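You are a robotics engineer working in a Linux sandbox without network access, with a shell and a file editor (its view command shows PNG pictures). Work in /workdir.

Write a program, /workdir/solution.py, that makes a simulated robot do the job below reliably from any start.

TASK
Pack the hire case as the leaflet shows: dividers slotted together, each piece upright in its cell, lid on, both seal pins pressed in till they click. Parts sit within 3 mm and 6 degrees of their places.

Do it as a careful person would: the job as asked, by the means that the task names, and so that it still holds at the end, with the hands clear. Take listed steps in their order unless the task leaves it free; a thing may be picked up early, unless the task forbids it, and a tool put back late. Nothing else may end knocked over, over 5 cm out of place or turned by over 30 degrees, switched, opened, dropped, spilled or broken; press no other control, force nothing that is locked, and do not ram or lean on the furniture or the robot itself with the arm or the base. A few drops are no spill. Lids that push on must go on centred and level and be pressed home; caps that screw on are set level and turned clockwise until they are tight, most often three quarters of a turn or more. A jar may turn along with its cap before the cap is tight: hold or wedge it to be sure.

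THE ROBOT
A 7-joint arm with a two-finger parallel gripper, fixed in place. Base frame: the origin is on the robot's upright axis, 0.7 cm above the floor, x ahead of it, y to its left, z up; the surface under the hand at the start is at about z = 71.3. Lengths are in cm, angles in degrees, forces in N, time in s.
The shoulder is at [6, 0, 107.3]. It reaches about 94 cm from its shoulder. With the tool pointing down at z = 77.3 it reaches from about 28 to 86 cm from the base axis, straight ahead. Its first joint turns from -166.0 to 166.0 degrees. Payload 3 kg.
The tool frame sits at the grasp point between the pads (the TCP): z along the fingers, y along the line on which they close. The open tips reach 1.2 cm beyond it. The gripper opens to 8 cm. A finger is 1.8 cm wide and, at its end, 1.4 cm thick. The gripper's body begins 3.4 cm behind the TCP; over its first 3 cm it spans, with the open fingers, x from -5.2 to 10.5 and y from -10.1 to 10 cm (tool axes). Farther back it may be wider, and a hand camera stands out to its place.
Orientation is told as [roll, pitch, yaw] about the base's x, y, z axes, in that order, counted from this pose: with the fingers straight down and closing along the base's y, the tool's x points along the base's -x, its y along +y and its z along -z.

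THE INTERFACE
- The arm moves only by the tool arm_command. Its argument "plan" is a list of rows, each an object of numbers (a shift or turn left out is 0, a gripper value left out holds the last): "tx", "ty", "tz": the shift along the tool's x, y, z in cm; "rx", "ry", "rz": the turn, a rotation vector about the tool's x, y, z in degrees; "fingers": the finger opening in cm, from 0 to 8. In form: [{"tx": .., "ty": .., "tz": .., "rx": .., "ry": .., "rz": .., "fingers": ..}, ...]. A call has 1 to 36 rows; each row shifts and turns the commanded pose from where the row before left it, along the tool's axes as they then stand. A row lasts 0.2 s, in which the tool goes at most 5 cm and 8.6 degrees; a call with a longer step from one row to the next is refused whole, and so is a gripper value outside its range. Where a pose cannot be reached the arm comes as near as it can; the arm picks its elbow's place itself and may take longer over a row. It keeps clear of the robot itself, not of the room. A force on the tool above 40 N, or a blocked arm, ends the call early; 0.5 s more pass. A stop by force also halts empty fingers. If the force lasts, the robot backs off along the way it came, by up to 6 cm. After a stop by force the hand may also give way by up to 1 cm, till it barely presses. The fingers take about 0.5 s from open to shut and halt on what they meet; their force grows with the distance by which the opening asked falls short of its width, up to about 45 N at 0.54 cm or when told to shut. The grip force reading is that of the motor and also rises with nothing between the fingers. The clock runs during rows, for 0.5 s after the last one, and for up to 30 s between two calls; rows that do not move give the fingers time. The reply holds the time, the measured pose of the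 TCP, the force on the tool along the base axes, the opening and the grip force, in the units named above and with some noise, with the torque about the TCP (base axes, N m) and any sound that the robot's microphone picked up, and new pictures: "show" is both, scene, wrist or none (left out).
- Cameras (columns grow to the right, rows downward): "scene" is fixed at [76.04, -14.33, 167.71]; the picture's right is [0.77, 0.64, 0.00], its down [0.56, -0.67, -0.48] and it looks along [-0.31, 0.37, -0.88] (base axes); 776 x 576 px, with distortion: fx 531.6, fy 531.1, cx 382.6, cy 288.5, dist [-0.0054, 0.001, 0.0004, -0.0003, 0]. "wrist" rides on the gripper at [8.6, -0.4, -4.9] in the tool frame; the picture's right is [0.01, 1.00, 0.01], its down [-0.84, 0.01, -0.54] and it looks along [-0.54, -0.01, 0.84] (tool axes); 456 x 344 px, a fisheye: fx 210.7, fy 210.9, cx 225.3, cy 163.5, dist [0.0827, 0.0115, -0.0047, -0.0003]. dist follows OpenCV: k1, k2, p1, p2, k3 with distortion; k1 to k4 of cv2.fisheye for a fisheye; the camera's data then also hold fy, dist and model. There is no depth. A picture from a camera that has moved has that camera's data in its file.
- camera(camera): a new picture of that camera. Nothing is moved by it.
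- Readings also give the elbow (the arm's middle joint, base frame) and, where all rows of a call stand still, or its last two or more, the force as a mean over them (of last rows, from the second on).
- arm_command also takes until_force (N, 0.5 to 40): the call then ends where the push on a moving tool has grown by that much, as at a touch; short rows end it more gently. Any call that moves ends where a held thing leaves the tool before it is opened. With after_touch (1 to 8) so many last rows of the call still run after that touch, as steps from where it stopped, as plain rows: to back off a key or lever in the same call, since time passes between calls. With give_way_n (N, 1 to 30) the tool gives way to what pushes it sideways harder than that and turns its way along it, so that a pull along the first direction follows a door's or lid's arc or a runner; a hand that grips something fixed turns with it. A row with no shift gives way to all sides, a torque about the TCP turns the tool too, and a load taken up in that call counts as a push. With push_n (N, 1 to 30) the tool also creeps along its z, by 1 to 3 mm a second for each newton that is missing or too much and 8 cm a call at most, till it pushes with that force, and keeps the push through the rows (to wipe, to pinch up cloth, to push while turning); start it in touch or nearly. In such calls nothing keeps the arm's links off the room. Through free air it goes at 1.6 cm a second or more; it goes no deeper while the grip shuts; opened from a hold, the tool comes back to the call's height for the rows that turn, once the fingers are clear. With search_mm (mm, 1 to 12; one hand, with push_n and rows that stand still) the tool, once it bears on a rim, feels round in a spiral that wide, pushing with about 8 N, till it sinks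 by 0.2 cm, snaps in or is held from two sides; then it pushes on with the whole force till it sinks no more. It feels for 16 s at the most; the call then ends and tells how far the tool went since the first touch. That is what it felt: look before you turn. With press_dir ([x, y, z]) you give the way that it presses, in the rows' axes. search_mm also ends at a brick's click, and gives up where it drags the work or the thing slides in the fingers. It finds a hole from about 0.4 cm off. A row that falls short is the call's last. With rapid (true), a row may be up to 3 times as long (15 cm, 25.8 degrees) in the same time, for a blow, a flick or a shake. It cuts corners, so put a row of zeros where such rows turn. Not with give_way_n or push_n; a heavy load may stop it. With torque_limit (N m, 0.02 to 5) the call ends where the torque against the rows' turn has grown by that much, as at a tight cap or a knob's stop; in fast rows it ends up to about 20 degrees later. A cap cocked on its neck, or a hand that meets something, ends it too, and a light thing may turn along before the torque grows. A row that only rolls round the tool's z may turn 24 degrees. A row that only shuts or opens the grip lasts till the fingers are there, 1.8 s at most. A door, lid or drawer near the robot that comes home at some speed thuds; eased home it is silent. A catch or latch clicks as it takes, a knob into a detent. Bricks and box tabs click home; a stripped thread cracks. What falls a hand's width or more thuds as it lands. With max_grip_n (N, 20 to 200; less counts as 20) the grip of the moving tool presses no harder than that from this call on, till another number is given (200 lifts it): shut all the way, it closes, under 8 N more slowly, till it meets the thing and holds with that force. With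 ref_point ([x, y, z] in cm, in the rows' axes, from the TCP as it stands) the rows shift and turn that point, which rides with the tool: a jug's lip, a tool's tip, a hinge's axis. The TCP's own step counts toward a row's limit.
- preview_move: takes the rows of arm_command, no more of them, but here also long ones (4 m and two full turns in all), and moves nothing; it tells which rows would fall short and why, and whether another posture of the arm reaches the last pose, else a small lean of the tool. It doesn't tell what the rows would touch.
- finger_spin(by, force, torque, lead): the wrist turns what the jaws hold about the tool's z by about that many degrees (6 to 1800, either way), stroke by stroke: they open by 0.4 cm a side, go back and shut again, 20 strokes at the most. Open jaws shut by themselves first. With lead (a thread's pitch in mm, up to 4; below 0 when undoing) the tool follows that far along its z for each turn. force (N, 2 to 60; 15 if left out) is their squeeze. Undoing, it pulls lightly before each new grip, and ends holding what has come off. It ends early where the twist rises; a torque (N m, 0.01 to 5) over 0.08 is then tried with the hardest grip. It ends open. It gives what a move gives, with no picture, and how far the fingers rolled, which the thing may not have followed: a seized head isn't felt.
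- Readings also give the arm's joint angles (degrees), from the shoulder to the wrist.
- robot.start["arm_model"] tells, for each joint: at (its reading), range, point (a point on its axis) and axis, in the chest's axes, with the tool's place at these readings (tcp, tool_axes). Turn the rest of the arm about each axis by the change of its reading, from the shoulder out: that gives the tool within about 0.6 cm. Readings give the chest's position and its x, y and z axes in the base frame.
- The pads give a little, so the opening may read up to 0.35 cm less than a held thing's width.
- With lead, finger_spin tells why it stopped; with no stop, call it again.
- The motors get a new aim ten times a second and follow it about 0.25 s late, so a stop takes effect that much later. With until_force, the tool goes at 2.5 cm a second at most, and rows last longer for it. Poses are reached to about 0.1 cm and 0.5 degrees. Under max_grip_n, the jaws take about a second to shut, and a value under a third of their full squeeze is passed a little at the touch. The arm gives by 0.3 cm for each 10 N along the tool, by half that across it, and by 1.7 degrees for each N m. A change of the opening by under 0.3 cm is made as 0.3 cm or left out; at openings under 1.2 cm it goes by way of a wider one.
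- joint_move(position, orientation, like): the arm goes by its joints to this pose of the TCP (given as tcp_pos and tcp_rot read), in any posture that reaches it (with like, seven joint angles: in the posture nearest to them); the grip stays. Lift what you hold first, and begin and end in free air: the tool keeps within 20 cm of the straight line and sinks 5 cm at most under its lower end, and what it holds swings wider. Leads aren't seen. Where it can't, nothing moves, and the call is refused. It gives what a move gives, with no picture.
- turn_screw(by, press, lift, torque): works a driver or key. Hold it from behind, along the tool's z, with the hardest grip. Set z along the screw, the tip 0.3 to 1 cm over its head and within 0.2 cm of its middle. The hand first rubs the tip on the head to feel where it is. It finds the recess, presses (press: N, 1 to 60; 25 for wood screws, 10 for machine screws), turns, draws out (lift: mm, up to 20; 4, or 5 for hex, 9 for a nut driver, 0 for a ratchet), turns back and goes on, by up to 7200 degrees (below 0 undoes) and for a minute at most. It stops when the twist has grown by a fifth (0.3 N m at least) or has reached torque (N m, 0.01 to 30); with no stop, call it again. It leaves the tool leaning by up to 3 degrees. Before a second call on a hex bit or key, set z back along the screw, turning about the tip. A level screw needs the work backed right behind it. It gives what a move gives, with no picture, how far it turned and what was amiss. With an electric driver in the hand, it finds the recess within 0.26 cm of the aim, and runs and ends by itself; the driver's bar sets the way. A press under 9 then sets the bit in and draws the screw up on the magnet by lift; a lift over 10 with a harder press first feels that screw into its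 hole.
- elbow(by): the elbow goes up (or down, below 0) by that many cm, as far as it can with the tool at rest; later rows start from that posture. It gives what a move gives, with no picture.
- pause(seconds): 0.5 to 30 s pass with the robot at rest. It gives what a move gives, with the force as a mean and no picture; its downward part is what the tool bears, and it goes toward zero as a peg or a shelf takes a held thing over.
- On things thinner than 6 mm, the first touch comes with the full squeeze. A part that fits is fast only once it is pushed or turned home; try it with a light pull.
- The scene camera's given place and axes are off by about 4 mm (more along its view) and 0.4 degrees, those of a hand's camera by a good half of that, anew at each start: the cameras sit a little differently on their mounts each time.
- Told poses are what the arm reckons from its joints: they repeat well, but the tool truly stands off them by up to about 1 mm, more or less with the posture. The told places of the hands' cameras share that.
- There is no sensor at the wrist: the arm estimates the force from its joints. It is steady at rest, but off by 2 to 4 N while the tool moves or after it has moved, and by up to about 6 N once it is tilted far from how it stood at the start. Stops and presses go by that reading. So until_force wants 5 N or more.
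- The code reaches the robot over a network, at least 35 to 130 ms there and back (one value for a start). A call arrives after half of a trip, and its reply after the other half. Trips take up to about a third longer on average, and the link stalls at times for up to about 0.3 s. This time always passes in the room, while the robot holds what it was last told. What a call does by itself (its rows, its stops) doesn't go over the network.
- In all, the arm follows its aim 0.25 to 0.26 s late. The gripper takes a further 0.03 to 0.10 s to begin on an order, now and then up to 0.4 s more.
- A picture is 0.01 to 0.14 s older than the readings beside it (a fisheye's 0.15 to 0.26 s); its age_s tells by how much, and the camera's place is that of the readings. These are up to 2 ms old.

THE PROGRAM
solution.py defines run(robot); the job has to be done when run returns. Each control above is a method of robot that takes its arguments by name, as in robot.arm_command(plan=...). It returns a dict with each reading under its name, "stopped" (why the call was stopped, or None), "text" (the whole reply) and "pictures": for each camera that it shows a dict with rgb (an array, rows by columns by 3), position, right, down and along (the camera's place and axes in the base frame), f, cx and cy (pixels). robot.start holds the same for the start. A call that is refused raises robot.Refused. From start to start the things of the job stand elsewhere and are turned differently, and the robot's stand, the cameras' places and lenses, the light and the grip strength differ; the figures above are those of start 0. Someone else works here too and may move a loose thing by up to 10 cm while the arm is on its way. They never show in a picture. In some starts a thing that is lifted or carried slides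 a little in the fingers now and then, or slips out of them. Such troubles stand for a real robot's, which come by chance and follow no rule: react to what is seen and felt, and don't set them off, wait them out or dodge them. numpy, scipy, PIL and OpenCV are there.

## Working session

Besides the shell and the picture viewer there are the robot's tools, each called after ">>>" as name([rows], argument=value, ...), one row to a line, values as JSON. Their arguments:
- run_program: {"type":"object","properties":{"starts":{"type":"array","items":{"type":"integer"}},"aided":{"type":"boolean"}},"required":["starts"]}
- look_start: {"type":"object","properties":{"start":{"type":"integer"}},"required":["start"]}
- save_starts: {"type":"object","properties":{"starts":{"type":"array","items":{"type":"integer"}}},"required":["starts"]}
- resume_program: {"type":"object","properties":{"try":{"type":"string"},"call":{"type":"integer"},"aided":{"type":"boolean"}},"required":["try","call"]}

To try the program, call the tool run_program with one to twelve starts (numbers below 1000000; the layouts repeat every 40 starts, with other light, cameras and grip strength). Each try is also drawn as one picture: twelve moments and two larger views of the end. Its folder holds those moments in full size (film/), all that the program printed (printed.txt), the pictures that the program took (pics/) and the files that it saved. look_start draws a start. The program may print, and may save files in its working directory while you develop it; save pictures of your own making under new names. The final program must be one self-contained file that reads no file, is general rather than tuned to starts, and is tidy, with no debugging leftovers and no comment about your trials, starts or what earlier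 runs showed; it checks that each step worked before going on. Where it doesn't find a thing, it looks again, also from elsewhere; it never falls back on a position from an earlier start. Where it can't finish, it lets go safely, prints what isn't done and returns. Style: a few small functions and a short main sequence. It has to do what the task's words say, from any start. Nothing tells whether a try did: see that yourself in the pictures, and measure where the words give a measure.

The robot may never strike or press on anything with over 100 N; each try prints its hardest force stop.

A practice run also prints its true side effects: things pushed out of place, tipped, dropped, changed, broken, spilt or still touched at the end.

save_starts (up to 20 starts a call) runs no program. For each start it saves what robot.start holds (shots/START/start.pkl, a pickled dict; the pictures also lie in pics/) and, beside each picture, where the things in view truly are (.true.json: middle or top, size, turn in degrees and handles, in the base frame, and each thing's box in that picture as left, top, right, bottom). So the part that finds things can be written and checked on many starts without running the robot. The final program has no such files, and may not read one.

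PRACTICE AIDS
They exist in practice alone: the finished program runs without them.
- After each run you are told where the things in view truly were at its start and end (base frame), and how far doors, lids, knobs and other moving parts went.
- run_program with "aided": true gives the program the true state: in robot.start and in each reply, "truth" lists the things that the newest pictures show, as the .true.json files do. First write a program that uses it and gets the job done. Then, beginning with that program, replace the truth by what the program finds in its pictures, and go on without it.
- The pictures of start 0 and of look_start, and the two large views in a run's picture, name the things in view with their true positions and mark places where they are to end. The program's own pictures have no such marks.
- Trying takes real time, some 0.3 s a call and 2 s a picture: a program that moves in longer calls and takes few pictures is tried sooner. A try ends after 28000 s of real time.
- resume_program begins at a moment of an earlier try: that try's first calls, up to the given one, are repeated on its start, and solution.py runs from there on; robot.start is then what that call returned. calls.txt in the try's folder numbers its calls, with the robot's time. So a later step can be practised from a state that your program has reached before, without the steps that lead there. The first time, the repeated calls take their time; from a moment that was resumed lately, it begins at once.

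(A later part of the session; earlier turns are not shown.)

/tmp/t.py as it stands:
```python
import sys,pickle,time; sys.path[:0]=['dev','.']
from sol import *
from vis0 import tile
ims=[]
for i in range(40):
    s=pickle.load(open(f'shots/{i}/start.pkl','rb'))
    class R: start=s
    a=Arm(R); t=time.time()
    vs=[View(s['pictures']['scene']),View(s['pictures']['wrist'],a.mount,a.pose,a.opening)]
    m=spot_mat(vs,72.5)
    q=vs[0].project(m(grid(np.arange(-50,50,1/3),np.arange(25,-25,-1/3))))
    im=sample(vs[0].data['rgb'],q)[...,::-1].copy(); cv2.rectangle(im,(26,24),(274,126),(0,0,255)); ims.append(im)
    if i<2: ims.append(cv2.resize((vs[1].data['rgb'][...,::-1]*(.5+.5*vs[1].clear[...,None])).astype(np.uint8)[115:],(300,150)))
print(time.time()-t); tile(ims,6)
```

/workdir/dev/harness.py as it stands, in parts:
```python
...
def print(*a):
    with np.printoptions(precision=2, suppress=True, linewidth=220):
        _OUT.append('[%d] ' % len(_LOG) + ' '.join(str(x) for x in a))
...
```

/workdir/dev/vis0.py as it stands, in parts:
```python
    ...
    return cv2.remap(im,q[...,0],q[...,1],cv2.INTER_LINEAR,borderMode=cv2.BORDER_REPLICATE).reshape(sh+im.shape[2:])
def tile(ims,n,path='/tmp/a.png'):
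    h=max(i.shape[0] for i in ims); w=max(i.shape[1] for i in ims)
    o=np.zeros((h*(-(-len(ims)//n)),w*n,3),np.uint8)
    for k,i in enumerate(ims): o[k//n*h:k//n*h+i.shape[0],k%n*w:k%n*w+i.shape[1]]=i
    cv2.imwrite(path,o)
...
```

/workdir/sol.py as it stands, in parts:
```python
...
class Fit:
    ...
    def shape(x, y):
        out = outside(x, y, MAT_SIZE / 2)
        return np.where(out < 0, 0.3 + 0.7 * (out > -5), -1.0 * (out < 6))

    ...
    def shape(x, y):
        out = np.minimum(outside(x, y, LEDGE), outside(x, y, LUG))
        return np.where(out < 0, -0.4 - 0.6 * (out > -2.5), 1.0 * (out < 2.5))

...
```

```bash
cd /workdir && cat src/h_cups.py src/z_main.py; cat dev/harness.py; cat dev/td.py; cat dev/res.py
```

```text
# ---------------------------------------------------------------- step 3: the pieces

CUP_PLACES = ([(VOTIVE, x, 0) for x in (-9, -3, 3, 9)] + [(SHOT, x, y) for y in (6, -6) for x in (-3, 3)]
              + [(POT, x, y) for y in (6, -6) for x in (-9, 9)])
PLAIN = 0.39        # the support from which there is no doubt about a cup
TABLE_SPOTS = ((-30, -15), (-8, -17), (14, -17), (36, -17), (36, 6), (16, 8), (-8, 8))
OUTER_SPOTS = ((8, 17), (30, 19), (48, 18), (48, 0), (47, -19), (24, -7))


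def examine_cup(bench, hint):
    """The cup that close views make of a doubtful one, or None. A lying one is looked at from both ends as well."""
    kind, scale, middle = hint.kind, bench.scale, bench.ground(hint.pose([0, 0, 3 * on_its_side(hint.pose)]))
    views = [bench.look_at(middle + 2 * Z, 21, yaw, 25) for yaw in (-60, 45, 150)]
    cups = [fit_standing(views, kind, Pose(middle), bench.mat, scale)]
    if kind is SHOT:
        other_way = fit_glass(views, lambda steps: reverse(cups[0].pose, kind, scale).shifted(flat(steps)), scale)
        cups.append(replace(other_way, support=other_way.support - 0.04))
    for lain in islice(lying_hints(views, kind, middle + grid(*[np.arange(-3, 3, 0.3)] * 2), scale), 1):
        cups.append(fit_lying(views, kind, lain.pose, scale))
    print("  examined", kind.name, bench.case.local(middle)[:2], round(lean(hint.pose)), round(hint.support, 2), [(round(lean(c.pose)), round(wrap(heading(c.pose.R[:, 2]) - bench.case.yaw)), round(float(c.support), 2)) for c in cups])  #D
    cups = [cup for cup in cups if cup.support > (0.28 if is_upright(cup.pose) else 0.38)]
    cup = max(cups, key=lambda cup: cup.support, default=None)
    if cup and on_its_side(cup.pose):
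        ends = [Pose(cup.pose([0, 0, 3]), turn((heading(cup.pose.R[:, 2]) + yaw) * Z)) for yaw in (0, 180)]
        cup = fit_lying(views + [bench.look_along(end, 21, 42) for end in ends], kind, cup.pose, scale)
        print("  ends", bench.case.local(cup.pose.p), round(lean(cup.pose)), round(wrap(heading(cup.pose.R[:, 2]) - bench.case.yaw)), round(float(cup.support), 2))  #D
        return cup if cup.support > 0.42 else None
    return cup


def is_over_case(bench, cup):
    return outside(*bench.case.local(cup.pose([0, 0, 3]))[:2], bench.scale * RIM) < 1


def is_on_table(bench, cup):
    """Neither in the case nor one of the leaflet's drawings."""
    along, _, before = bench.leaflet.local(cup.pose([0, 0, 3]))
    return not is_over_case(bench, cup) and (before > 1 or abs(along) > LEAFLET_SIZE[0] / 2)


def collect_cups(bench, views):
    """Lists the loose cups, with doubtful and lying ones while some are missing. Returns the kinds that fall short."""
    scale, short = bench.scale, []
    spots = bench.case(grid(np.arange(-40, 56, 0.4), np.arange(-27, 28, 0.4), -0.2))
    upright, bench.cups = find_cups(views, spots, bench.mat, scale), []
    for kind in KINDS:
        missing = 4 - sum(packed is kind for packed, _, _ in bench.packed)
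        hints = chain([cup for cup in upright if cup.kind is kind], islice(lying_hints(views, kind, spots, scale), 12))
        others = [cup for cup in upright if cup.kind is not kind and cup.support > PLAIN]
        while missing and (cup := next(hints, None)):
            if is_on_table(bench, cup) and all(apart(cup.pose, other.pose) > 3.8 for other in others + bench.cups):
                if cup.support > PLAIN and is_upright(cup.pose) or (cup := examine_cup(bench, cup)):
                    bench.cups.append(cup)
                    missing -= cup.support > PLAIN
        short += [kind] * bool(missing)
    print("cups", [(c.kind.name[:2], *bench.case.local(c.pose.p)[:2].round(1).tolist(), round(lean(c.pose)), round(float(c.support), 2)) for c in bench.cups])  #D
    return short


def cup_in_cell(bench, kind, x, y):
    """Looks into a cell. Returns the cup of this kind that stands there, or None."""
    view = bench.look_at(bench.at(x, y, kind.height).p, 17, polar(bench.arm.aim)[3], 0)
    bench.track_case([view])
    cell = bench.at(x, y, FLOOR)
    guesses = [cell @ Pose(step) for step in chain([0 * X], ring(0.45, 0, 6)[1:], ring(0.9, 0, 8)[1:])]
    fit = best_fit([view], guesses, mouth_model(kind, bench.scale), (0.3, 0.3), (4, 3, 2))
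    rim = edge_pixels(view, fit.pose(bench.scale * edges_along(ring(CUP_RADIUS, kind.height - 0.06), 0.2)))
    print("  seen", cell.local(fit.pose.p)[:2], round(fit.support, 2), round(alignment(view, *rim).mean(), 2))  #D
    return Cup(kind, fit.pose) if fit.support + alignment(view, *rim).mean() > 1.1 else None


def perched_cup(bench, kind):
    """Looks round the case. Returns the cup of this kind that leans in a cell or sits on top of it, or None."""
    views = [bench.look_at(bench.case([0, 0, 5]), 25, yaw, 18) for yaw in (-60, 45, 150)]
    spots = bench.case(grid(np.arange(-12, 12, 0.4), np.arange(-9, 9, 0.4)))
    for hint in cup_hints(views, kind, [attitude.shifted(spots) for attitude in PERCHED], bench.scale):
        if all(norm(hint.pose([0, 0, 3]) - bench.at(x, y, FLOOR + 3).p) > 4 for _, x, y in bench.packed):
            doubt = (0.5, 0.5, 0.5) if is_upright(hint.pose) else (0.5, 0.5, 0.5, 8, 8)
            fit = refine(views, hint.pose, cup_model(kind, bench.scale), doubt, (6, 4, 3, 2))
            print("  perched", bench.case.local(fit.pose([0, 0, 3])), round(lean(fit.pose)), round(hint.support, 2), round(fit.support, 2))  #D
            return Cup(kind, fit.pose) if hint.support + fit.support > 0.8 else None
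    return None


def search_case(bench, kind):
    """A cup of this kind that has fallen into or onto the case, or None. Clear glass shows only upright in a cell."""
    cups = (cup_in_cell(bench, kind, *place[1:]) for place in CUP_PLACES if place not in bench.packed)
    return next(filter(None, cups), None) or (None if kind is SHOT else perched_cup(bench, kind))


def survey_cups(bench):
    """Looks over the mat and, while cups are missing, round it and in the case."""
    views = []
    for spots in (TABLE_SPOTS, OUTER_SPOTS):
        views += [bench.look_at(bench.at(x, y).p, 27) for x, y in spots]
        if not (short := collect_cups(bench, views)):
            return
    bench.cups += [cup for kind in short if (cup := search_case(bench, kind))]


def survey_table(bench):
    survey_cups(bench)
    survey_pins(bench, 2)


def side_grip(x, z, yaw, pitch):
    """The tool's pose in the frame of a round thing on its side; at yaw 0 the pitch leans the hand towards +z."""
    return Pose(np.array([x, 0, z]), lying(X, 0).R.T @ hand(yaw, pitch))


def standing_grasps(cup, scale):
    """Grasps of the part that stands out of the case. A leaning hand reaches farther, most when it stays short."""
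    lowest = scale * (RIM[2] - FLOOR) + 0.25
    for pitch, short in [(pitch, 0) for pitch in (0, 15, -15, 28, -28, 40)] + [(44, 0.4), (48, 0.8), (54, 1.3)]:
        height = lowest + TIP * np.cos(np.radians(pitch)) + FINGER_WIDTH / 2 * np.sin(np.radians(abs(pitch)))
        cost = abs(pitch) / 12 + 3 * short + DETOUR * (short > 1)
        for yaw, slack in product(range(0, 360, 15), (2.6, 1.0)):
            grip = Pose((height - short / 2) * Z + short * towards(yaw), hand(yaw, pitch))
            yield Grasp(cup.pose, grip, 2 * scale * CUP_RADIUS, slack, cost, cup)


def lying_grasps(cup, scale, in_the_open):
    """Grasps of a lying cup. A hand that leans far over its mouth can stand it up; any other can only move it."""
    righting = [(0, 52, 6), (180, -30, 6.5), (180, -20, 7.5)] * int(in_the_open)
    moving = [(yaw, pitch, DETOUR + abs(pitch) / 20) for yaw, pitch in product((0, 180), (0, 20, -15, 40, 55))]
    for (yaw, pitch, cost), slack in product(righting + moving, (2.6, 1.0)):
        grip = side_grip(0.2, scale * cup.kind.height - 1.8, yaw, pitch)
        yield Grasp(cup.pose, grip, 2 * scale * (CUP_RADIUS - 0.1), slack, cost, cup)


def leaning_grasps(cup, scale):
    """Grasps of a cup that leans in the case. The fingers get over its neighbours only close to its mouth."""
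    for (up, back, cost), (yaw, pitch) in product(((0.2, 1.8, 0), (0.6, 0.9, 1), (0.9, 0.3, 4), (1.1, -0.1, 8)),
                                                  ((0, 54), (180, -45), (180, -30))):
        grip = side_grip(up, scale * cup.kind.height - back, yaw, pitch)
        yield Grasp(cup.pose, grip, 2 * scale * CUP_RADIUS, 1.0, cost, cup)


def laying_grasps(cup, scale):
    """Grasps of a cup that is upside down, by which it can be laid on its side."""
    for yaw, slack in product(range(0, 360, 15), (2.6, 1.0)):
        frame = cup.pose.nudged([0, 0, 0, 0, 0, yaw])
        yield Grasp(frame, side_grip(0.2, 2.0, 0, -30), 2 * scale * (CUP_RADIUS - 0.1), slack, DETOUR, cup)


def cup_grasps(bench, cup):
    """Which end of a lying cup is its foot is sure only where nothing hides that end."""
    if not on_its_side(cup.pose):
        return (standing_grasps if lean(cup.pose) < 90 else laying_grasps)(cup, bench.scale)
    if is_over_case(bench, cup):
        return leaning_grasps(cup, bench.scale)
    cloud = bench.obstacles(but=cup)
    return lying_grasps(cup, bench.scale, norm(cloud - cup.pose([0, 0, -1.5]) - 2 * Z).min() > 2)


def choose_cup(bench, kind):
    """The handiest grasp of a cup of this kind or, where there is no room for any, of the nearest other cup."""
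    if not any(cup.kind is kind for cup in bench.cups):
        survey_table(bench)
    wanted = [cup for cup in bench.cups if cup.kind is kind]
    wanted = [cup for cup in wanted if is_over_case(bench, cup)] or wanted
    if not wanted:
        raise Trouble(f"no {kind.name} is to be seen")
    with suppress(NoRoom):
        return bench.choose([grasp for cup in wanted for grasp in cup_grasps(bench, cup)], 1.2)
    others = {cup: min(apart(cup.pose, one.pose) for one in wanted) for cup in bench.cups if cup not in wanted}
    return bench.choose([replace(grasp, cost=grasp.cost + distance / 2)
                         for cup, distance in others.items() if distance < 16 for grasp in cup_grasps(bench, cup)], 1.2)


def pick_cup(bench, grasp):
    """Closes on a cup after a look whether it is still there."""
    kind, height = grasp.thing.kind, max(13, grasp.pose.p[2] + 7 - bench.mat.p[2])
    view = bench.look_from(bench.above(grasp.pose, height), fingers=grasp.opening)
    if kind is SHOT and not on_its_side(grasp.frame):
        fit = fit_glass([view], lambda steps: grasp.frame.shifted(flat(steps)), bench.scale)
    else:
        level = (0, 0.3, 0.3) if on_its_side(grasp.frame) else (0.3, 0.3)
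        fit = refine([view], grasp.frame, cup_model(kind, bench.scale), level, (5, 3, 2))
    print(kind.name, bench.case.local(grasp.frame.p), round(lean(grasp.frame)), "grasp", polar(grasp.pose)[[1, 3, 4, 5]].round(), grasp.slack, "relook", (fit.pose.p - grasp.frame.p)[:2], round(fit.support, 2))  #D
    if fit.support < 0.22 or norm(fit.pose.p - grasp.frame.p) > 0.7:
        raise Trouble(f"the {kind.name} has moved")
    bench.take(replace(grasp, frame=fit.pose))
    bench.cups.remove(grasp.thing)
    bench.draw_in(kind.height if on_its_side(grasp.frame) else CUP_RADIUS)


def take_cup(bench, kind):
    """Gets a cup of this kind into the hand, first standing it up or clearing the way where that is needed."""
    for _ in range(8):
        grasp = choose_cup(bench, kind)
        pick_cup(bench, grasp)
        upright, detour = is_upright(grasp.frame), grasp.cost >= DETOUR
        if grasp.thing.kind is kind and upright and not detour:
            return bench.lift()
        attitude = LYING[0] if detour and not upright else Pose(0 * Z)
        place = bench.put_aside(list(islice(cup_grasps(bench, replace(grasp.thing, pose=attitude)), 0, 6, 2)))
        cup = examine_cup(bench, replace(grasp.thing, pose=place))
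        bench.cups = bench.cups + [cup] if cup else []
    raise Trouble(f"no {kind.name} can be made to stand ready")


def diagonal(bench, grasp, foot):
    """The grasp, moved to a cup in a cell and turned so that the fingers come between its neighbours."""
    across = heading(grasp.grip.R[:, 1]) - bench.case.yaw
    frames = [Pose(foot + 0.5 * Z, turn((yaw - across) * Z)) for yaw in (45, 135, 225, 315)]
    best = bench.choose([replace(grasp, frame=frame, slack=1.2) for frame in frames], 1.0, -0.4)
    return replace(best, frame=Pose(foot, best.frame.R))


def bring_cup(bench, kind, x, y):
    take_cup(bench, kind)
    put = diagonal(bench, bench.held, bench.at(x, y, FLOOR).p)
    bench.go(bench.above(put.pose, 13), lowest=13)
    if bench.set_down(put.frame) > 2:
        raise Trouble(f"the {kind.name} doesn't go into its cell")
    bench.release()


def cup_is_in(bench, kind, x, y):
    """Looks into a cell and centres the cup that stands there."""
    for tolerance in (0.14, 0.16, 0.19, 0.23, 0.28):
        if not (cup := cup_in_cell(bench, kind, x, y)):
            return False
        bench.packed.add((kind, x, y))
        middle = bench.at(x, y, FLOOR).p
        if norm(cup.pose.p - middle) < tolerance:
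            return True
        grasp = diagonal(bench, next(cup_grasps(bench, cup)), cup.pose.p)
        bench.go(grasp.pose.shifted(4 * Z), fingers=grasp.opening)
        bench.take(grasp)
        bench.set_down(Pose(middle, grasp.frame.R))
        bench.release()
    raise Trouble(f"the {kind.name} doesn't stay in the middle of its cell")


def pack_cups(bench):
    survey_cups(bench)
    for place in CUP_PLACES:
        persist(bench, bring_cup, cup_is_in, *place)


# ---------------------------------------------------------------- the job

def persist(bench, bring, is_in, *place, tries=14):
    """Brings a part to its place until it is seen to be there. After trouble, it looks at everything afresh."""
    trouble = None
    for _ in range(tries):
        try:
            if trouble:
                bench.let_go()
            else:
                bring(bench, *place)
            if is_in(bench, *place):
                return bench.tried.clear()
            trouble = None
        except Trouble as error:
            print("TROUBLE", error)  #D
            trouble = bench.last_trouble = error
        bench.cups = []
    raise Trouble(bench.last_trouble)


def withdraw(bench):
    """Leaves the hand empty and clear of the work. What it can't put back, it sets down where it is."""
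    for attempt in range(5):
        with suppress(Trouble):
            if attempt > 1 and bench.held and bench.arm.sink(bench.load().p[2] - bench.mat.p[2] + 2, 8, 0.5):
                bench.release()
            bench.let_go()
            return bench.go(bench.above(bench.arm.aim, 25))


def run(robot):
    bench = Bench(robot)
    steps = {"finding the parts": study_table, "dividers": pack_dividers, "pieces": pack_cups,
             "lid": close_case, "seal pins": seal_case}
    try:
        for name, step in list(steps.items()):
            step(bench)
            del steps[name]
        print("The case is packed and sealed.")
    except Exception as trouble:
        print(_tb.format_exc()) if not isinstance(trouble, Trouble) else 0  #D
        print(f"Stopped because {trouble}. Not done: {', '.join(steps)}.")
    if bench.mat:
        withdraw(bench)


# ---- dev harness
import pickle as _pk, traceback as _tb, sys as _sys, time as _time, builtins as _b
_LOG = []; _OUT = []; LIMIT = globals().get("LIMIT", 1500)
def print(*a):
    with np.printoptions(precision=2, suppress=True, linewidth=220):
        _OUT.append('[%d] ' % len(_LOG) + ' '.join(str(x) for x in a))
def _slim(o):
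    o = dict(o); o['pictures'] = {k: {a: b for a, b in p.items() if a != 'rgb'} for k, p in (o.get('pictures') or {}).items()}
    return o
class _Spy:
    def __init__(s, r):
        s._r = r; s.start = r.start; s.Refused = r.Refused; _LOG.append(('start', {}, _slim(r.start), ''))
    def __getattr__(s, name):
        def call(**kw):
            if len(_LOG) > LIMIT: raise RuntimeError("call limit")
            o = getattr(s._r, name)(**kw)
            st = [f.name for f in _tb.extract_stack()]; st = st[st.index('run') + 2:-1]
            _LOG.append((name, kw, _slim(o), '/'.join(st)))
            return o
        return call
_run = run
def run(robot):
    t0 = _time.process_time()
    try:
        _run(_Spy(robot))
    except Exception:
        _OUT.append(_tb.format_exc()); _b.print(_OUT[-1][-500:])
    finally:
        _OUT.append('cpu %.0f calls %d pics %d' % (_time.process_time() - t0, len(_LOG), sum(len(l[2]['pictures']) for l in _LOG)))
        _pk.dump(_LOG, open('log.pkl', 'wb')); open('out.txt', 'w').write('\n'.join(_OUT) + '\n'); _b.print(_OUT[-1])
exec(open('/workdir/dev/t.py').read())
import re
def surveys(r):
    out=[]
    for i in r.idx:
        if 'survey_store' in r.L[i][3]:
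            if out and i-out[-1][-1]<=3 and all('survey_store' in r.L[j][3] for j in range(out[-1][-1],i)) and len(out[-1])<7: out[-1].append(i)
            else: out.append([i])
    return [o for o in out if len(o) in (4,7)]
def mat_of(r):
    m=re.search(r'mat \[(.*?)\]',open(r.path+'/out.txt').read()); return r.case@Pose(np.array(m.group(1).split(),float))
def tr(r,i,name='divider',ulim=-15):
    T=[t for t in (r.L[i][2].get('truth') or []) if name in t['name'] and r.case.local(np.array(t['centre']))[0]<ulim]
    print(i,[(t['name'][:5],r.case.local(np.array(t['centre'])).round(2).tolist(),t.get('tilt')) for t in T])
def inhand(r,ids,name='divider'):
    for i in ids:
        o=r.L[i][2]
        if 'tcp_pos' not in o: continue
        T=[t for t in o.get('truth') or [] if name in t['name']]
        if T:
            t=min(T,key=lambda t:norm(np.subtract(t['centre'],o['tcp_pos']))); c=np.array(t['centre'])
            print(i,t['name'][:5],r.case.local(c).round(2),'yaw',round(wrap(t['yaw']-r.case.yaw,180),1),'tilt',t['tilt'],'tool',tool_of(o).local(c).round(2),np.round(np.subtract(t.get('foot_top_z',[0,0]),r.case.p[2]),1))
# usage: res.py RUN ndividers_done ncups_done [lid_done]
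exec(open('/workdir/dev/td.py').read())
r=Run(sys.argv[1]); nd,nc=int(sys.argv[2]),int(sys.argv[3]); mat=mat_of(r); leaf='None'
P=lambda q:'Pose(np.array(%r), np.array(%r))'%(q.p.tolist(),q.R.tolist())
if os.path.exists(r.path+'/cal2.pkl'):
    a=pickle.load(open(r.path+'/cal2.pkl','rb')); mat=Pose(*a[:2]); leaf=P(Pose(*a[2:]))
open('/workdir/dev/_res.py','w').write(f'''
def study_table(bench):
    bench.case, bench.mat, bench.leaflet, bench.scale = {P(r.case)}, {P(mat)}, {leaf}, {float(r.scale)}
    bench.arm.mount[:] = {r.mount.tolist()}; bench.packed = set(_done)
    print("case mat", bench.case.local(bench.mat.p))
    _pk.dump((bench.case.p, bench.case.R, bench.scale, bench.arm.mount), open("cal.pkl", "wb"))
DIVIDER_PLACES = DIVIDER_PLACES[{nd}:]; _done, CUP_PLACES = CUP_PLACES[:{nc}], CUP_PLACES[{nc}:]
''')
```

```bash
cd /workdir && ls runs/052_start145/pics | head -8; ls runs/052_start145/pics | wc -l; ls runs/052_start145/film; cat runs/052_start145/pics/$(ls runs/052_start145/pics | grep json | sed -n 5p); echo; grep -v "arm_command$" runs/052_start145/calls.txt | grep -v preview | head -20; head -3 runs/052_start145/calls.txt
```

```text
000_scene.json
000_scene.png
000_wrist.json
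000_wrist.png
001_scene.json
001_scene.png
002_wrist.json
002_wrist.png
1854
00_0s.png
01_79s.png
02_210s.png
03_453s.png
04_864s.png
05_1187s.png
06_1651s.png
07_2275s.png
08_3114s.png
09_3638s.png
10_4254s.png
11_4816s.png
{"position": [63.33, 18.5, 111.14], "right": [-0.8006, 0.5964, -0.0585], "down": [0.4138, 0.6208, 0.6659], "along": [0.4335, 0.5089, -0.7438], "f": 213.9, "cx": 220.1, "cy": 172.4, "fy": 214.1, "dist": [0.0573, -0.0004, -0.0028, -0.0003], "model": "fisheye", "age_s": 0.184}
1 0.1 s camera
393 1444.2 s joint_move
548 2081.9 s joint_move
690 2747.0 s joint_move
767 3119.4 s joint_move
797 3285.4 s joint_move
866 3606.7 s joint_move
944 3968.5 s joint_move
977 4154.7 s joint_move
1 0.1 s camera
2 3.0 s arm_command
3 5.8 s arm_command
```

```bash
cd /workdir && cat dev/t.py | head -60; rm -f /tmp/a.png; python3 - <<'E'
import cv2,glob,numpy as np
fs=sorted(glob.glob('runs/052_start145/film/*.png'))[:8]
ims=[]
for f in fs:
    im=cv2.imread(f); h,w=im.shape[:2]
    c=cv2.resize(im[int(.25*h):int(.98*h),int(.15*w):int(.65*w)],None,fx=1,fy=1)
    cv2.putText(c,f.split('/')[-1],(5,18),0,.6,(0,255,255),2); ims.append(c)
print(im.shape)
cv2.imwrite('/tmp/a.png',np.vstack([np.hstack(ims[:4]),np.hstack(ims[4:])]))
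E
```

```text
import sys; sys.path.insert(0,'/workdir'); sys.path.insert(0,'/workdir/dev')
import pickle, glob, time, json
from sol import *
import sol
from vis0 import tile
np.set_printoptions(precision=3,suppress=True,linewidth=200)
def tool_of(o): return Pose(np.array(o['tcp_pos'],float),Rotation.from_euler('xyz',o['tcp_rot'],degrees=True).as_matrix()@DOWN)
def wv(o,mount): return View(o['pictures']['wrist'],mount,tool_of(o),o['width'])
def draw(view,ptsets,crop=None,size=450,cols=((0,255,255),(255,0,255),(0,0,255),(255,255,0)),text=None,gain=1.):
    im=np.clip(view.data['rgb'][...,::-1]*float(gain),0,255).astype(np.uint8); qs=[view.project(np.reshape(p,(-1,3))) for p in ptsets]
    if crop is None: k=size/im.shape[1]; o=np.zeros(2); sh=(size,int(im.shape[0]*k))
    else:
        q=view.project(np.reshape(crop,(-1,3))) if crop is not True else np.vstack(qs)
        q=np.clip(q,0,[im.shape[1],im.shape[0]])
        lo,hi=q.min(0)-8,q.max(0)+8; w=(hi-lo).max(); o=(lo+hi)/2-w/2; k=size/w; sh=(size,size)
    out=cv2.warpAffine(im,np.array([[k,0,-k*o[0]],[0,k,-k*o[1]]]),sh,flags=cv2.INTER_CUBIC if k>=1 else cv2.INTER_LINEAR)
    for i,q in enumerate(qs):
        for x,y in (q-o)*k:
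            if -9<x<3000 and -9<y<3000: cv2.circle(out,(int(round(x)),int(round(y))),1 if k>1.4 else 0,cols[i%len(cols)],-1)
    if text is not None: cv2.putText(out,str(text),(4,18),0,.6,(0,255,255),2)
    return out
def ray(view,px):
    r=least_squares(lambda d:view.project(view.camera(np.r_[d,1.]))-px,[0,0.]).x
    return view.camera.p,unit(view.camera.R@np.r_[r,1.])
def hit(view,px,z):
    c,d=ray(view,np.array(px,float)); return c+d*(z-c[2])/d[2]
def start0():
    L=pickle.load(open('/workdir/runs/004_start0/log.pkl','rb'))[1:]+pickle.load(open('/workdir/runs/005_start0/log.pkl','rb'))[1:15]
    m=np.array([-0.069,-0.048,-0.259,-0.032,0.177,-0.19])
    h0,h1=np.array([34.16,42.076,71.92]),np.array([54.065,22.,71.92])
    return [wv(o,m) for o in L],Pose((h0+h1)/2,turn(heading(h1-h0)*Z))
def fitdims(vs,pose,d,fn,free=(0,1,2,5),spans=(5,3,2,2,2)):
    """fn(d)-> list of ('sil'|'line', points, contrast, n)"""
    d=np.array(d,float); free=list(free)
    for span in spans:
        M=[]
        for v in vs:
            for k,(kind,S,con,n) in enumerate(fn(d)):
                idx=np.arange(len(S))
                if kind=='sil': idx=cv2.convexHull(np.float32(v.project(pose(S))),None,True,False)[:,0]; idx=np.r_[idx,idx[0]]
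                Wt=np.eye(len(S))[idx]
                way=np.r_[0,np.cumsum(norm(np.diff(S[idx],axis=0)))]; at=(np.arange(n)[:,None]+[.5,.52])*way[-1]/n
                W=np.stack([np.interp(at,way,c) for c in Wt.T],-1); E=W@S
                ok=v.shows(v.project(pose(E[:,0])))
                q,nn,st=find_edges(v,pose(E),con,span); ok&=st>.04
                M.append((v,k,W[ok,0],q[ok],nn[ok]))
        def ap(x):
            st=np.zeros(6); st[free]=x[:len(free)]; return pose.nudged(st),d+x[len(free):]
        def res(x):
            P,dd=ap(x); S=fn(dd)
            return np.concatenate([((v.project(P(W@S[k][1]))-q)*n).sum(1) for v,k,W,q,n in M]+[x*.3])
        r=least_squares(res,np.zeros(len(free)+len(d)),loss='cauchy',f_scale=.2*span); pose,d=ap(r.x)
    return pose,d,np.median(abs(r.fun)),[[pose(W@fn(d)[k][1]) for v2,k,W,q,n in M if v2 is v] for v in vs]
import os
class Run:
        s.path=path=glob.glob('/workdir/runs/'+path)[0]; s.L=pickle.load(open(path+'/log.pkl','rb')); s.mount=np.zeros(6); s.k=int(path.split('start')[-1].split('_')[0])
        s.files={}
        for cam in ('wrist','scene'):
            fs=sorted(glob.glob(path+'/pics/*_%s.png'%cam),key=lambda f:int(f.split('/')[-1].split('_')[0]))
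(400, 640, 3)
```

View /tmp/a.png

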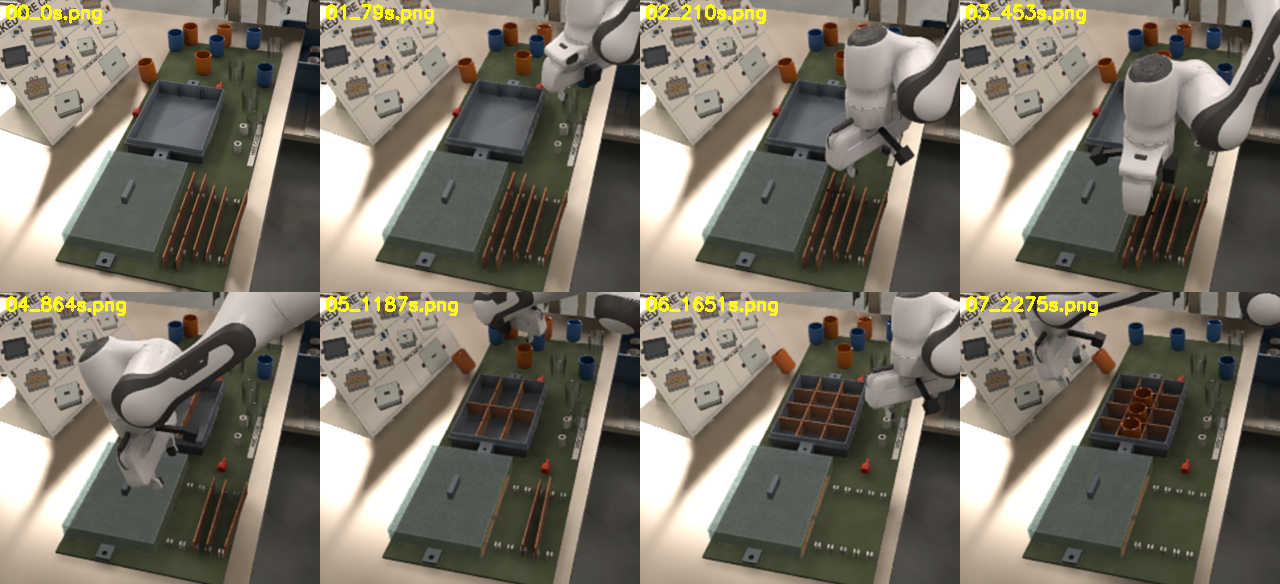

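```bash
cd /workdir && cat src/g_dividers.py; rm -f /tmp/a.png; cat > dev/strip.py <<'E'
# usage: strip.py RUN from to [step] : tiles wrist pictures by call number
import cv2,glob,sys,json,numpy as np
run,a,b=sys.argv[1],int(sys.argv[2]),int(sys.argv[3]); st=int(sys.argv[4]) if len(sys.argv)>4 else 1
fs=sorted(glob.glob(f'/workdir/runs/{run}/pics/*_wrist.png'),key=lambda f:int(f.split('/')[-1].split('_')[0]))
fs=[f for f in fs if a<=int(f.split('/')[-1].split('_')[0])<=b][::st][:30]
ims=[]
cols=6 if len(fs)>20 else 5 if len(fs)>12 else 4
w=1500//cols
for f in fs:
    im=cv2.resize(cv2.imread(f),(w,w*3//4),interpolation=cv2.INTER_AREA); cv2.putText(im,f.split('/')[-1][:3],(5,18),0,.6,(0,255,255),2); ims.append(im)
while len(ims)%cols: ims.append(ims[0]*0)
cv2.imwrite('/tmp/a.png',np.vstack([np.hstack(ims[i:i+cols]) for i in range(0,len(ims),cols)]))
E
python3 dev/strip.py 052_start145 12 250 8
```

```text
# ---------------------------------------------------------------- step 2: the dividers

DIVIDER_PLACES = [(LONG, 0, 3, 0), (LONG, 0, -3, 0), (SHORT, 0, 0, 90), (SHORT, -6, 0, 90), (SHORT, 6, 0, 90)]
PINCH_FROM_END, SCOOP_FROM_END = 2.25, 0.9
PARKING = np.array([0, -5.5, LID[2]])       # where a divider is stood on the lid


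def across(pose, divider):
    return abs(pose.local(divider.pose.p)[1])


def survey_lid(bench):
    """Finds the lid. Returns views of it and the dividers that stand on it."""
    scale = bench.scale
    locate_lid(bench)
    views = [bench.look_along(bench.lid @ Pose(y * Y), 26, period=180) for y in (7, -7)]
    for view in views:
        view.blot(view.clear, bench.lid(scale * handle_solid()))
    top = bench.lid @ Pose(scale * LID[2] * Z)
    return views, list(find_dividers(views, top, (-15, 15), (-10, 10), scale, (0,)))


def survey_store(bench):
    """Finds the lid and the loose dividers. One that is hidden by a fallen one is kept while its board shows."""
    scale, store = bench.scale, bench.store
    lid_views, fresh = survey_lid(bench)
    views = [bench.look_along(store.nudged([0, y, 0, 0, 0, 90]), 23) for y in (3, -5, -12)]
    kept = [d for d in bench.dividers if not d.fallen and shows_board(views, d, scale)]
    fresh += find_dividers(views, store, (-26, 20), (-17, 17), scale, (0, CLIP_HEIGHT))
    bench.dividers = fresh + [old for old in kept if all(across(old.pose, new) > 1.3 for new in fresh)]
    for _ in range(3):
        spot = spot_fallen(lid_views + views, store, bench.dividers, scale)
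        if not spot:
            break
        close = [bench.look_along(spot.nudged([x, 0, 0, 0, 0, yaw]), distance, slant)
                 for x, yaw, distance, slant in ((0, 90, 19, 4), (-6, 0, 21, 35), (6, 180, 21, 35))]
        others = [d for d in bench.dividers
                  if d.fallen or across(spot, d) > 2.5 or any(across(d.pose, old) < 0.4 for old in kept)]
        fallen = fit_fallen(lid_views + views + close, spot, others, scale)
        print("  fallen", fallen.length, bench.case.local(fallen.pose.p), round(lean(fallen.pose)), shows_board(close, fallen, scale))  #D
        if not shows_board(close, replace(fallen, length=0.8 * fallen.length), scale):
            break
        bench.dividers = others + [fallen]
    if not any(divider.fallen for divider in bench.dividers):
        bench.dividers = fresh
    print("store", bench.case.local(bench.lid.p), [(d.length, *bench.case.local(d.pose.p).round(1).tolist()) for d in bench.dividers], len(fresh))  #D


def shove_cost(bench, frame, x, limit):
    """What it takes to push a divider so far that it can be grasped at x; best away from the case."""
    beyond = abs(x) - limit
    return (beyond > 0.01) * (DETOUR + beyond / 2 + 2 * (x * frame.R[:, 0] @ bench.mat.R[:, 0] > 0))


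def pinches(bench, divider):
    """Grasps of the top edge: best near the middle, worst where the fingers can't follow it into the case."""
    scale, end = bench.scale, bench.scale * divider.length / 2
    for x in np.r_[0, np.arange(end - PINCH_FROM_END + 4.2, 0.5, -0.3)]:
        inside = min(x, end - PINCH_FROM_END)
        at_slot = abs(wrap(inside - end, scale * CELL) - scale * WALL) < 1.5
        hindered = at_slot and divider.length == SHORT
        height = scale * DIVIDER_HEIGHT + TIP - (1.2 if hindered else 1.8)
        for side, yaw, slack in product((1, -1), (0, 180), (1.3, 0.7, 0.45)):
            cost = inside / 8 + 2 * hindered + at_slot + 0.3 / slack
            cost += 2 * shove_cost(bench, divider.pose, side * x, inside)
            yield Grasp(divider.pose, Pose(np.array([side * x, 0, height]), hand(yaw, 3)), WALL, slack, cost, divider)


def scoops(bench, divider):
    """Grasps from above that take in both long edges of a fallen divider, in a level frame on its lower one."""
    height, limit = bench.scale * DIVIDER_HEIGHT, bench.scale * divider.length / 2 - SCOOP_FROM_END
    up = bench.lid.R[:, 2] if lid_gap(bench, divider) < -3 else Z
    pose = divider.pose.nudged([0, 0, height, 180, 0, 0]) if up @ divider.pose.R[:, 2] < 0 else divider.pose
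    pose = pose.nudged([0, 0, 0, 0, 0, 180 * (up @ pose.R[:, 1] > 0)])
    rise, span = height * up @ pose.R[:, 2], -height * up @ pose.R[:, 1]
    frame = pose.nudged([0, 0, 0, heading([rise, span]), 0, 0])
    others = frame.local(bench.obstacles(but=divider))
    taken_in = others[(np.abs(others[:, 1] - span / 2) < span / 2 + 0.7) & (others[:, 2] > 0.4), 0]
    for x, side, yaw, slack in product(np.arange(limit + 12, 0, -0.3), (1, -1), (0, 180), (1.4, 0.7)):
        low, high = (frame.local(bench.ground(frame([side * x, y, 0]), 1.1))[2] for y in (-1.3, span + 1.3))
        grip = Pose(np.array([side * x, span / 2, max(low, 0) + TIP + 0.3]), hand(yaw))
        cost = 8 + min(x, limit) / 5 + 0.5 / slack + shove_cost(bench, frame, side * x, limit)
        if np.all(np.abs(taken_in - side * x) > FINGER_WIDTH / 2 + 0.3) and high - max(low, 0) < 0.2:
            yield Grasp(frame, grip, span + WALL * rise / height, slack, cost, divider)


def shove_divider(bench, grasp, distance):
    """Pushes a divider along its length towards a grasp, so that its end stands out from its neighbours."""
    arm, divider, scale = bench.arm, grasp.thing, bench.scale
    pose = divider.pose.nudged([0, 0, 0, 0, 0, 180 * (divider.pose.local(grasp.pose.p)[0] < 0)])
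    x, way, pushes = distance - scale * divider.length / 2 - FINGER_THICKNESS, towards(pose.yaw), []
    for share, y, yaw in product(np.arange(0.2, 1, 0.15), (0, 0.5, -0.5), (90, 270)):
        spot = pose([x, 0, share * DIVIDER_HEIGHT])
        grip = Pose(y * Y + max(0.6, bench.ground(spot)[2] - spot[2] + TIP + 0.3) * Z, hand(yaw))
        pushes.append(Grasp(Pose(spot, turn(pose.yaw * Z)), grip, 0, 0, abs(share - 0.5 - pose.R[2, 2] / 4) + abs(y)))
    cloud, stroke = bench.obstacles(but=divider), (distance + 1.4) * way
    pushes = [push for push in pushes if all(gaps(push.pose.shifted(-share * stroke), 0, cloud, 0).min() > -0.2
                                             for share in (1, 0.75, 0.5, 0.25))]
    push = bench.choose(pushes, 0.3, -0.2, but=divider)
    start = push.pose.shifted(-stroke)
    bench.go(bench.above(start, 10), fingers=0)
    if bench.lower(start):
        bench.dividers.remove(divider)
        bench.skim(push.grip.p[2] - 0.6)
        arm.feel(arm.aim.shifted(stroke), 8, 0.3)
        print("  shoved", round(distance, 1), pose.local(arm.pose.p) - x * X, arm.reply["ft_force"])  #D
        arm.shift(-0.8 * way, 0.3)
    arm.shift(5 * Z)


def lid_gap(bench, divider):
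    """How far a divider is from the lid's sides; well below zero where it is on the lid."""
    points = bench.lid.local(divider.pose(face_points(divider.length, bench.scale)))
    return outside(*points.T[:2], bench.scale * LID).min()


def lid_moves(bench, dividers):
    """Grasps of the lid, where it leaves no room for a finger beside one of the dividers and can still go back."""
    if any(-1 < lid_gap(bench, divider) < 2.2 for divider in dividers) and bench.mat.local(bench.lid.p)[1] < 11:
        yield from (replace(grasp, cost=grasp.cost + 1.5 * DETOUR) for grasp in lid_grasps(bench.lid, bench.scale))


def slide_lid(bench, grasp):
    """Slides the lid a finger's width away from the dividers."""
    bench.go(bench.above(grasp.pose, 11), fingers=grasp.opening)
    bench.take(grasp)
    bench.arm.feel(within_reach(bench.arm.aim.shifted(FINGER_WIDTH * bench.mat.R[:, 1] + 0.15 * Z)), 8, 0.3)
    bench.release(grasp.slack)


def rest_on_lid(bench, place):
    """Gives the divider in the hand a place on the lid, with either end of the lid as the x axis."""
    frames = [bench.lid.nudged([0, 0, 0, 0, 0, yaw]) @ place for yaw in (0, 180)]
    bench.held = bench.choose([replace(bench.held, frame=frame, slack=1.4) for frame in frames], 0.1, -1)


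def tip_off_handle(bench, side):
    """Nudges the lower edge of a divider off the lid's handle, and pushes that edge in until the divider stands."""
    arm, scale = bench.arm, bench.scale
    astride = min((bench.lid @ Pose((scale * LID[2] + TIP + 0.5) * Z, hand(yaw)) for yaw in (0, 180)), key=strain)
    opening, nudge = scale * DIVIDER_HEIGHT + 0.2, 1.15
    bench.go(astride.shifted(5 * Z), fingers=6.5)
    bench.reach(astride)
    arm.sink(1.0)
    arm.shift(0.75 * Z)
    arm.grip(*np.linspace(6, opening, 5))
    arm.shift(nudge * side, 0.15)
    arm.shift((scale * HANDLE[1] + WALL + 0.1 - opening / 2 - nudge) * side + 0.6 * Z, 0.1)
    arm.shift(0.8 * side, 0.1)
    arm.shift(5 * Z)


def scoop(bench, grasp):
    """Closes the fingers towards the lower edge of a fallen divider, which rights it if it is steep."""
    arm, way = bench.arm, -grasp.frame.R[:, 1]
    bench.go(bench.above(grasp.pose, 12), fingers=grasp.opening)
    bench.reach(grasp.pose)
    bench.skim(0.8 * (grasp.width - 2.7))
    at_rest = arm.force
    for opening in np.r_[np.arange(grasp.width, 0.8, -0.5), 0.5]:
        arm.grip(opening)
        print("    scoop", opening, arm.opening, arm.force - at_rest)  #D
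        if norm(arm.force - at_rest) > 7:
            arm.grip(opening + 0.6, opening + 1.2)
            raise Trouble("a divider is caught")
        if arm.opening > opening + 0.2:
            break
        arm.shift(0.25 * way * (opening > 0.8))


def raise_divider(bench, grasp):
    """Takes a fallen divider to the lid: upright, or by its edges to lean it against the handle."""
    arm, divider, scale = bench.arm, grasp.thing, bench.scale
    scoop(bench, grasp)
    by_edges, up = arm.opening > 1, divider.pose.R[:, 2] @ grasp.frame.R
    width = arm.opening + 0.3 if by_edges else WALL
    arm.close_on(width)
    frame = Pose(divider.pose(scale * DIVIDER_HEIGHT / 2 * Z), grasp.frame.R) if by_edges else grasp.frame
    bench.held = replace(grasp, frame=frame, grip=Pose(frame.local(arm.pose.p) * [1, 0, 1], grasp.grip.R), width=width)
    if not bench.holding():
        raise Trouble("the fingers missed")
    bench.dividers.remove(divider)
    if by_edges:
        rest_on_lid(bench, Pose(scale * (HANDLE[2] + WALL) * Z))
    else:
        rest_on_lid(bench, Pose(scale * PARKING, turn(-25 * (up[2] < 0) * X)))       # upside down, it is to fall flat
    bench.lift()
    side = -np.sign(up[1]) * bench.held.frame.R[:, 1]
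    bench.let_go()
    if by_edges:
        tip_off_handle(bench, side)


def pinch_divider(bench, grasp):
    """Picks up a standing divider after a close look."""
    divider = grasp.thing
    targets = [grasp.frame([0, 0, DIVIDER_HEIGHT]) - aside * facing_away(grasp.frame).R[:, 1] for aside in (7, 2)]
    views = [bench.look_at(target, 19, polar(grasp.pose)[3], 0) for target in targets]
    fit = refine(views, grasp.frame, divider_model(divider.length, bench.scale), (0.15, 0.2, 0, 0, 0, 1), (3, 2))
    print("divider", divider.length, "grasp", grasp.grip.p, grasp.opening, "relook", grasp.frame.local(fit.pose.p), round(fit.support, 2))  #D
    divider.pose = fit.pose
    if fit.support < 0.55 or norm(fit.pose.p - grasp.frame.p) > 0.3:
        raise Trouble("the divider has moved")
    grasp.frame = fit.pose
    bench.go(grasp.pose.shifted(5.5 * Z), fingers=grasp.opening)
    bench.take(grasp)
    bench.dividers.remove(divider)
    with suppress(NoRoom):
        rest_on_lid(bench, Pose(bench.scale * PARKING))
    bench.lift()


def take_divider(bench, length):
    """Gets a divider of this length into the hand, first making room or righting one where that is needed."""
    if not bench.cups:
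        survey_table(bench)
    for _ in range(10):
        survey_store(bench)
        dividers = [divider for divider in bench.dividers if divider.length == length or divider.fallen]
        if not dividers:
            raise Trouble("no such divider is to be seen")
        grasps = [(scoops if divider.fallen else pinches)(bench, divider) for divider in dividers]
        grasp = bench.choose(chain(lid_moves(bench, dividers), *grasps), 0.6)
        if not (divider := grasp.thing):
            slide_lid(bench, grasp)
            continue
        limit = bench.scale * divider.length / 2 - (SCOOP_FROM_END if divider.fallen else PINCH_FROM_END)
        beyond = abs(grasp.grip.p[0]) - limit
        if divider.fallen or beyond > 0.01: print("  plan", divider.fallen, grasp.grip.p, round(grasp.width, 2), grasp.slack, round(beyond, 1))  #D
        if beyond > 0.01:
            shove_divider(bench, grasp, min(beyond + 1.2, 4.2))
        elif divider.fallen:
            raise_divider(bench, grasp)
        else:
            return pinch_divider(bench, grasp)
    raise Trouble("no divider can be made to stand ready")


def way_in(place, length, scale, play):
    """A divider's poses on its way past the rim: one corner dips in, moves up to the wall, and the other follows."""
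    corner, rim = scale * length / 2, scale * (RIM[2] - FLOOR)
    steps = ((-play, 0.8, 6), (-play, -0.9, 6), (play - 0.2, -0.9, 4.5), (play - 0.07, -1.2, 0), (play - 0.25, -1.5, 0))
    return [place.nudged([corner + x, 0, rim + z, 0, tilt, 0]) @ Pose(-corner * X) for x, z, tilt in steps]


def insert_divider(bench, length, x, y, yaw, play):
    """Lowers the divider in the hand into the case. Returns whether it came to rest with its slots engaged."""
    arm, grip = bench.arm, bench.held.grip
    yaw = min((yaw, yaw + 180), key=lambda angle: strain(bench.at(x, y, FLOOR, angle) @ grip))
    bench.track_case([bench.look_from(Pose(bench.case([0, 0, 17]), bench.at(x, y, 0, yaw).R @ grip.R))])
    place = bench.at(x, y, FLOOR, yaw)
    first, *others = [pose @ grip for pose in way_in(place, length, bench.scale, play)]
    bench.go(first.shifted(3 * Z))
    bench.lower(first)
    lag = (arm.aim.p - first.p) @ place.R[:, 1] * place.R[:, 1]
    for pose in others:
        arm.feel(pose.shifted(lag), 6, 0.25)
        if arm.reply["stopped"]: print("  caught", place.local(bench.load().p))  #D
    for along in (0.1, -0.2, 0.3, -0.4, 0.2):
        arm.sink(RIM[2])
        print("  down", place.local(bench.load().p), turn_vector(place.R.T @ bench.load().R), arm.opening)  #D
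        if place.local(bench.load().p)[2] < 1.5:
            return True
        arm.shift(0.5 * Z + along * place.R[:, 0], 0.25)
    return False


def stow_divider(bench, *place):
    for play in (0.3, 0.45, 0.6):
        if play > 0.3:
            bench.regrip()
        if insert_divider(bench, *place, play):
            return bench.release()
    raise Trouble("the divider doesn't go in")


def bring_divider(bench, length, x, y, yaw):
    take_divider(bench, length)
    stow_divider(bench, length, x, y, yaw)


def pull_divider(bench, views, divider):
    """Takes a jammed divider out of the case. It may be anywhere along its own line."""
    guesses = [divider.pose @ Pose(x * X) for x in np.arange(-4, 4.1, 0.4)]
    divider.pose = best_fit(views, guesses, divider_model(divider.length, bench.scale), (0.3, 0.1), (5, 3, 2)).pose
    bench.dividers.append(divider)
    pinch_divider(bench, bench.choose([grasp for grasp in pinches(bench, divider) if grasp.cost < DETOUR], 0.6))


def divider_is_in(bench, length, x, y, yaw):
    """Looks at a divider's place. One that stands proud is pressed down or, where that won't do, put in afresh."""
    model, pressed = divider_model(length, bench.scale), 0
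    for _ in range(6):
        top = bench.at(x, y, FLOOR + DIVIDER_HEIGHT, yaw)
        views = [bench.look_along(top.nudged([0, 0, 0, 0, 0, 90]), 19, slant, 180) for slant in (3, 32)]
        bench.track_case(views)
        place = bench.at(x, y, FLOOR, yaw)
        guesses = [place.nudged([0, 0, z, 0, side * heading([length / 2, z]), 0])
                   for z, side in product((0, 0.5, 1, 1.7), (0, 1, -1))]
        fit = best_fit(views, guesses[2:], model, (0.2, 0.2, 0.5, 0, 3, 1), (5, 3, 2))
        print("  seen", place.local(fit.pose.p), turn_vector(place.R.T @ fit.pose.R), round(fit.support, 2))  #D
        if fit.support < 0.6:
            return False
        proud, along = max((place.local(fit.pose(along * X))[2], along) for along in (CELL, -CELL))
        if proud < 0.2:
            return True
        if proud < 2.2 and pressed < 2:
            bench.press(top.nudged([along * (lean(fit.pose) > 1.5), 0, 0, 0, 0, 0]), proud, 15)
            pressed += 1
        else:
            pull_divider(bench, views, Divider(length, fit.pose))
            stow_divider(bench, length, x, y, yaw)
            pressed = 0
    raise Trouble("the divider doesn't go home")


def pack_dividers(bench):
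    for place in DIVIDER_PLACES:
        persist(bench, bring_divider, divider_is_in, *place)
```

View /tmp/a.png

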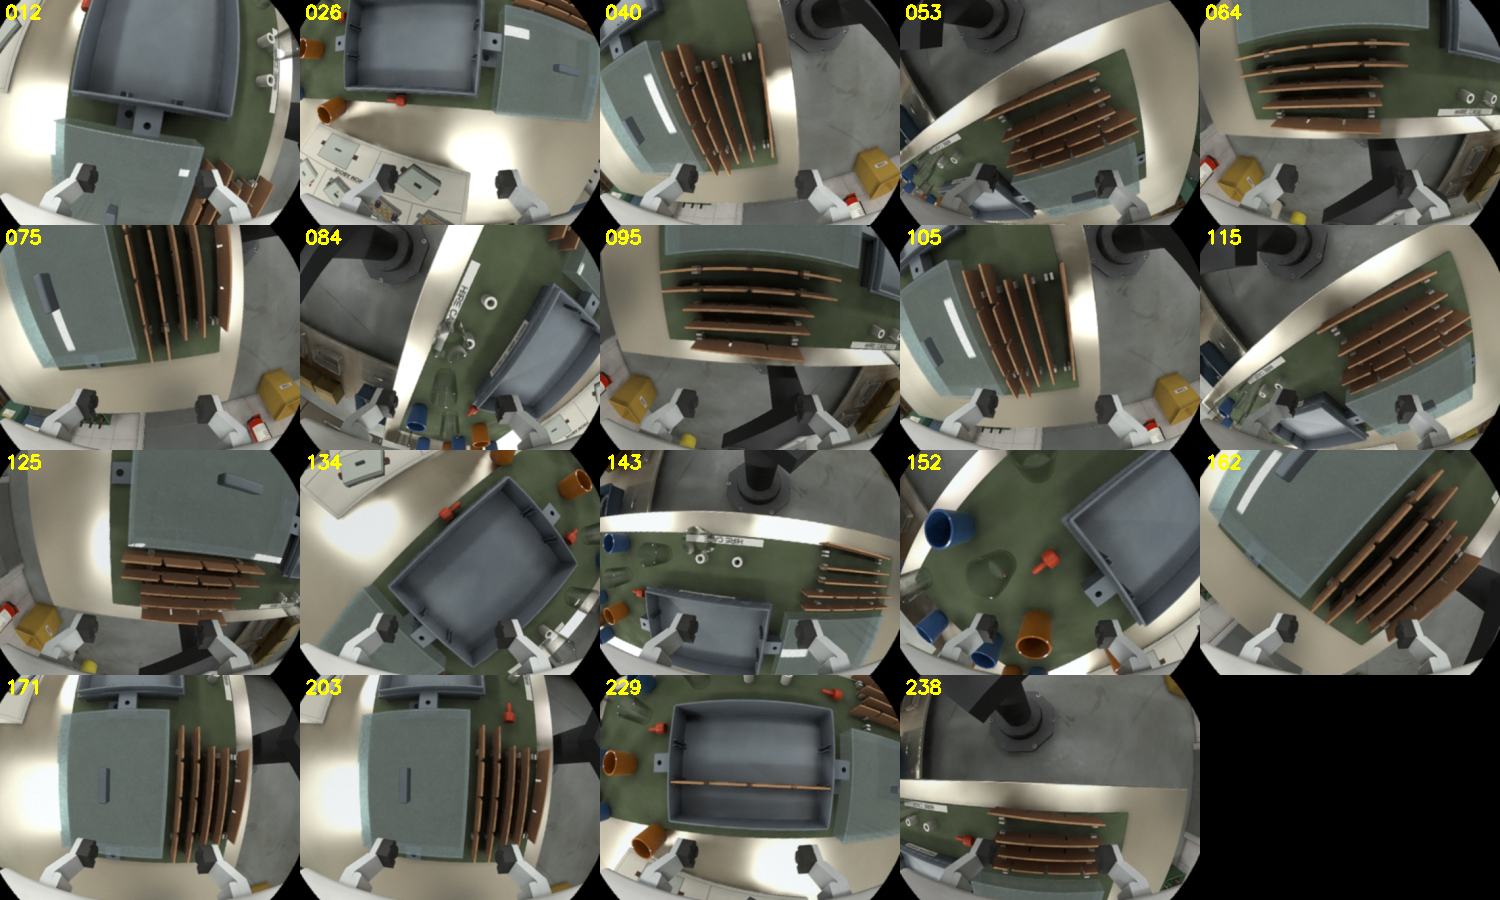

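```bash
cd /workdir && rm -f /tmp/a.png; grep -n " 13[4-9][0-9]\.\| 14[0-9][0-9]\." runs/052_start142/calls.txt | awk '{print $1,$2}' | cut -d: -f2 | tr '\n' ';' | cut -c1-900; python3 dev/strip.py 052_start142 495 585 2
```

```text
499 1342.2;500 1343.8;501 1345.7;502 1347.8;503 1349.5;504 1351.1;505 1353.6;506 1354.1;507 1357.7;508 1360.8;509 1362.8;510 1366.2;511 1366.4;512 1367.5;513 1370.5;514 1372.5;515 1372.5;516 1376.3;517 1378.8;518 1380.8;519 1382.8;520 1384.4;521 1385.9;522 1388.4;523 1388.8;524 1392.6;525 1395.6;526 1397.5;527 1400.5;528 1402.4;529 1402.5;530 1404.3;531 1405.9;532 1407.5;533 1408.2;534 1410.4;535 1414.1;536 1416.7;537 1419.3;538 1421.9;539 1424.3;540 1426.7;541 1429.4;542 1447.6;543 1450.8;544 1457.0;545 1463.2;546 1466.4;547 1470.5;548 1473.0;549 1478.6;550 1484.7;551 1487.5;552 1493.3;553 1493.8;554 1497.7;
```

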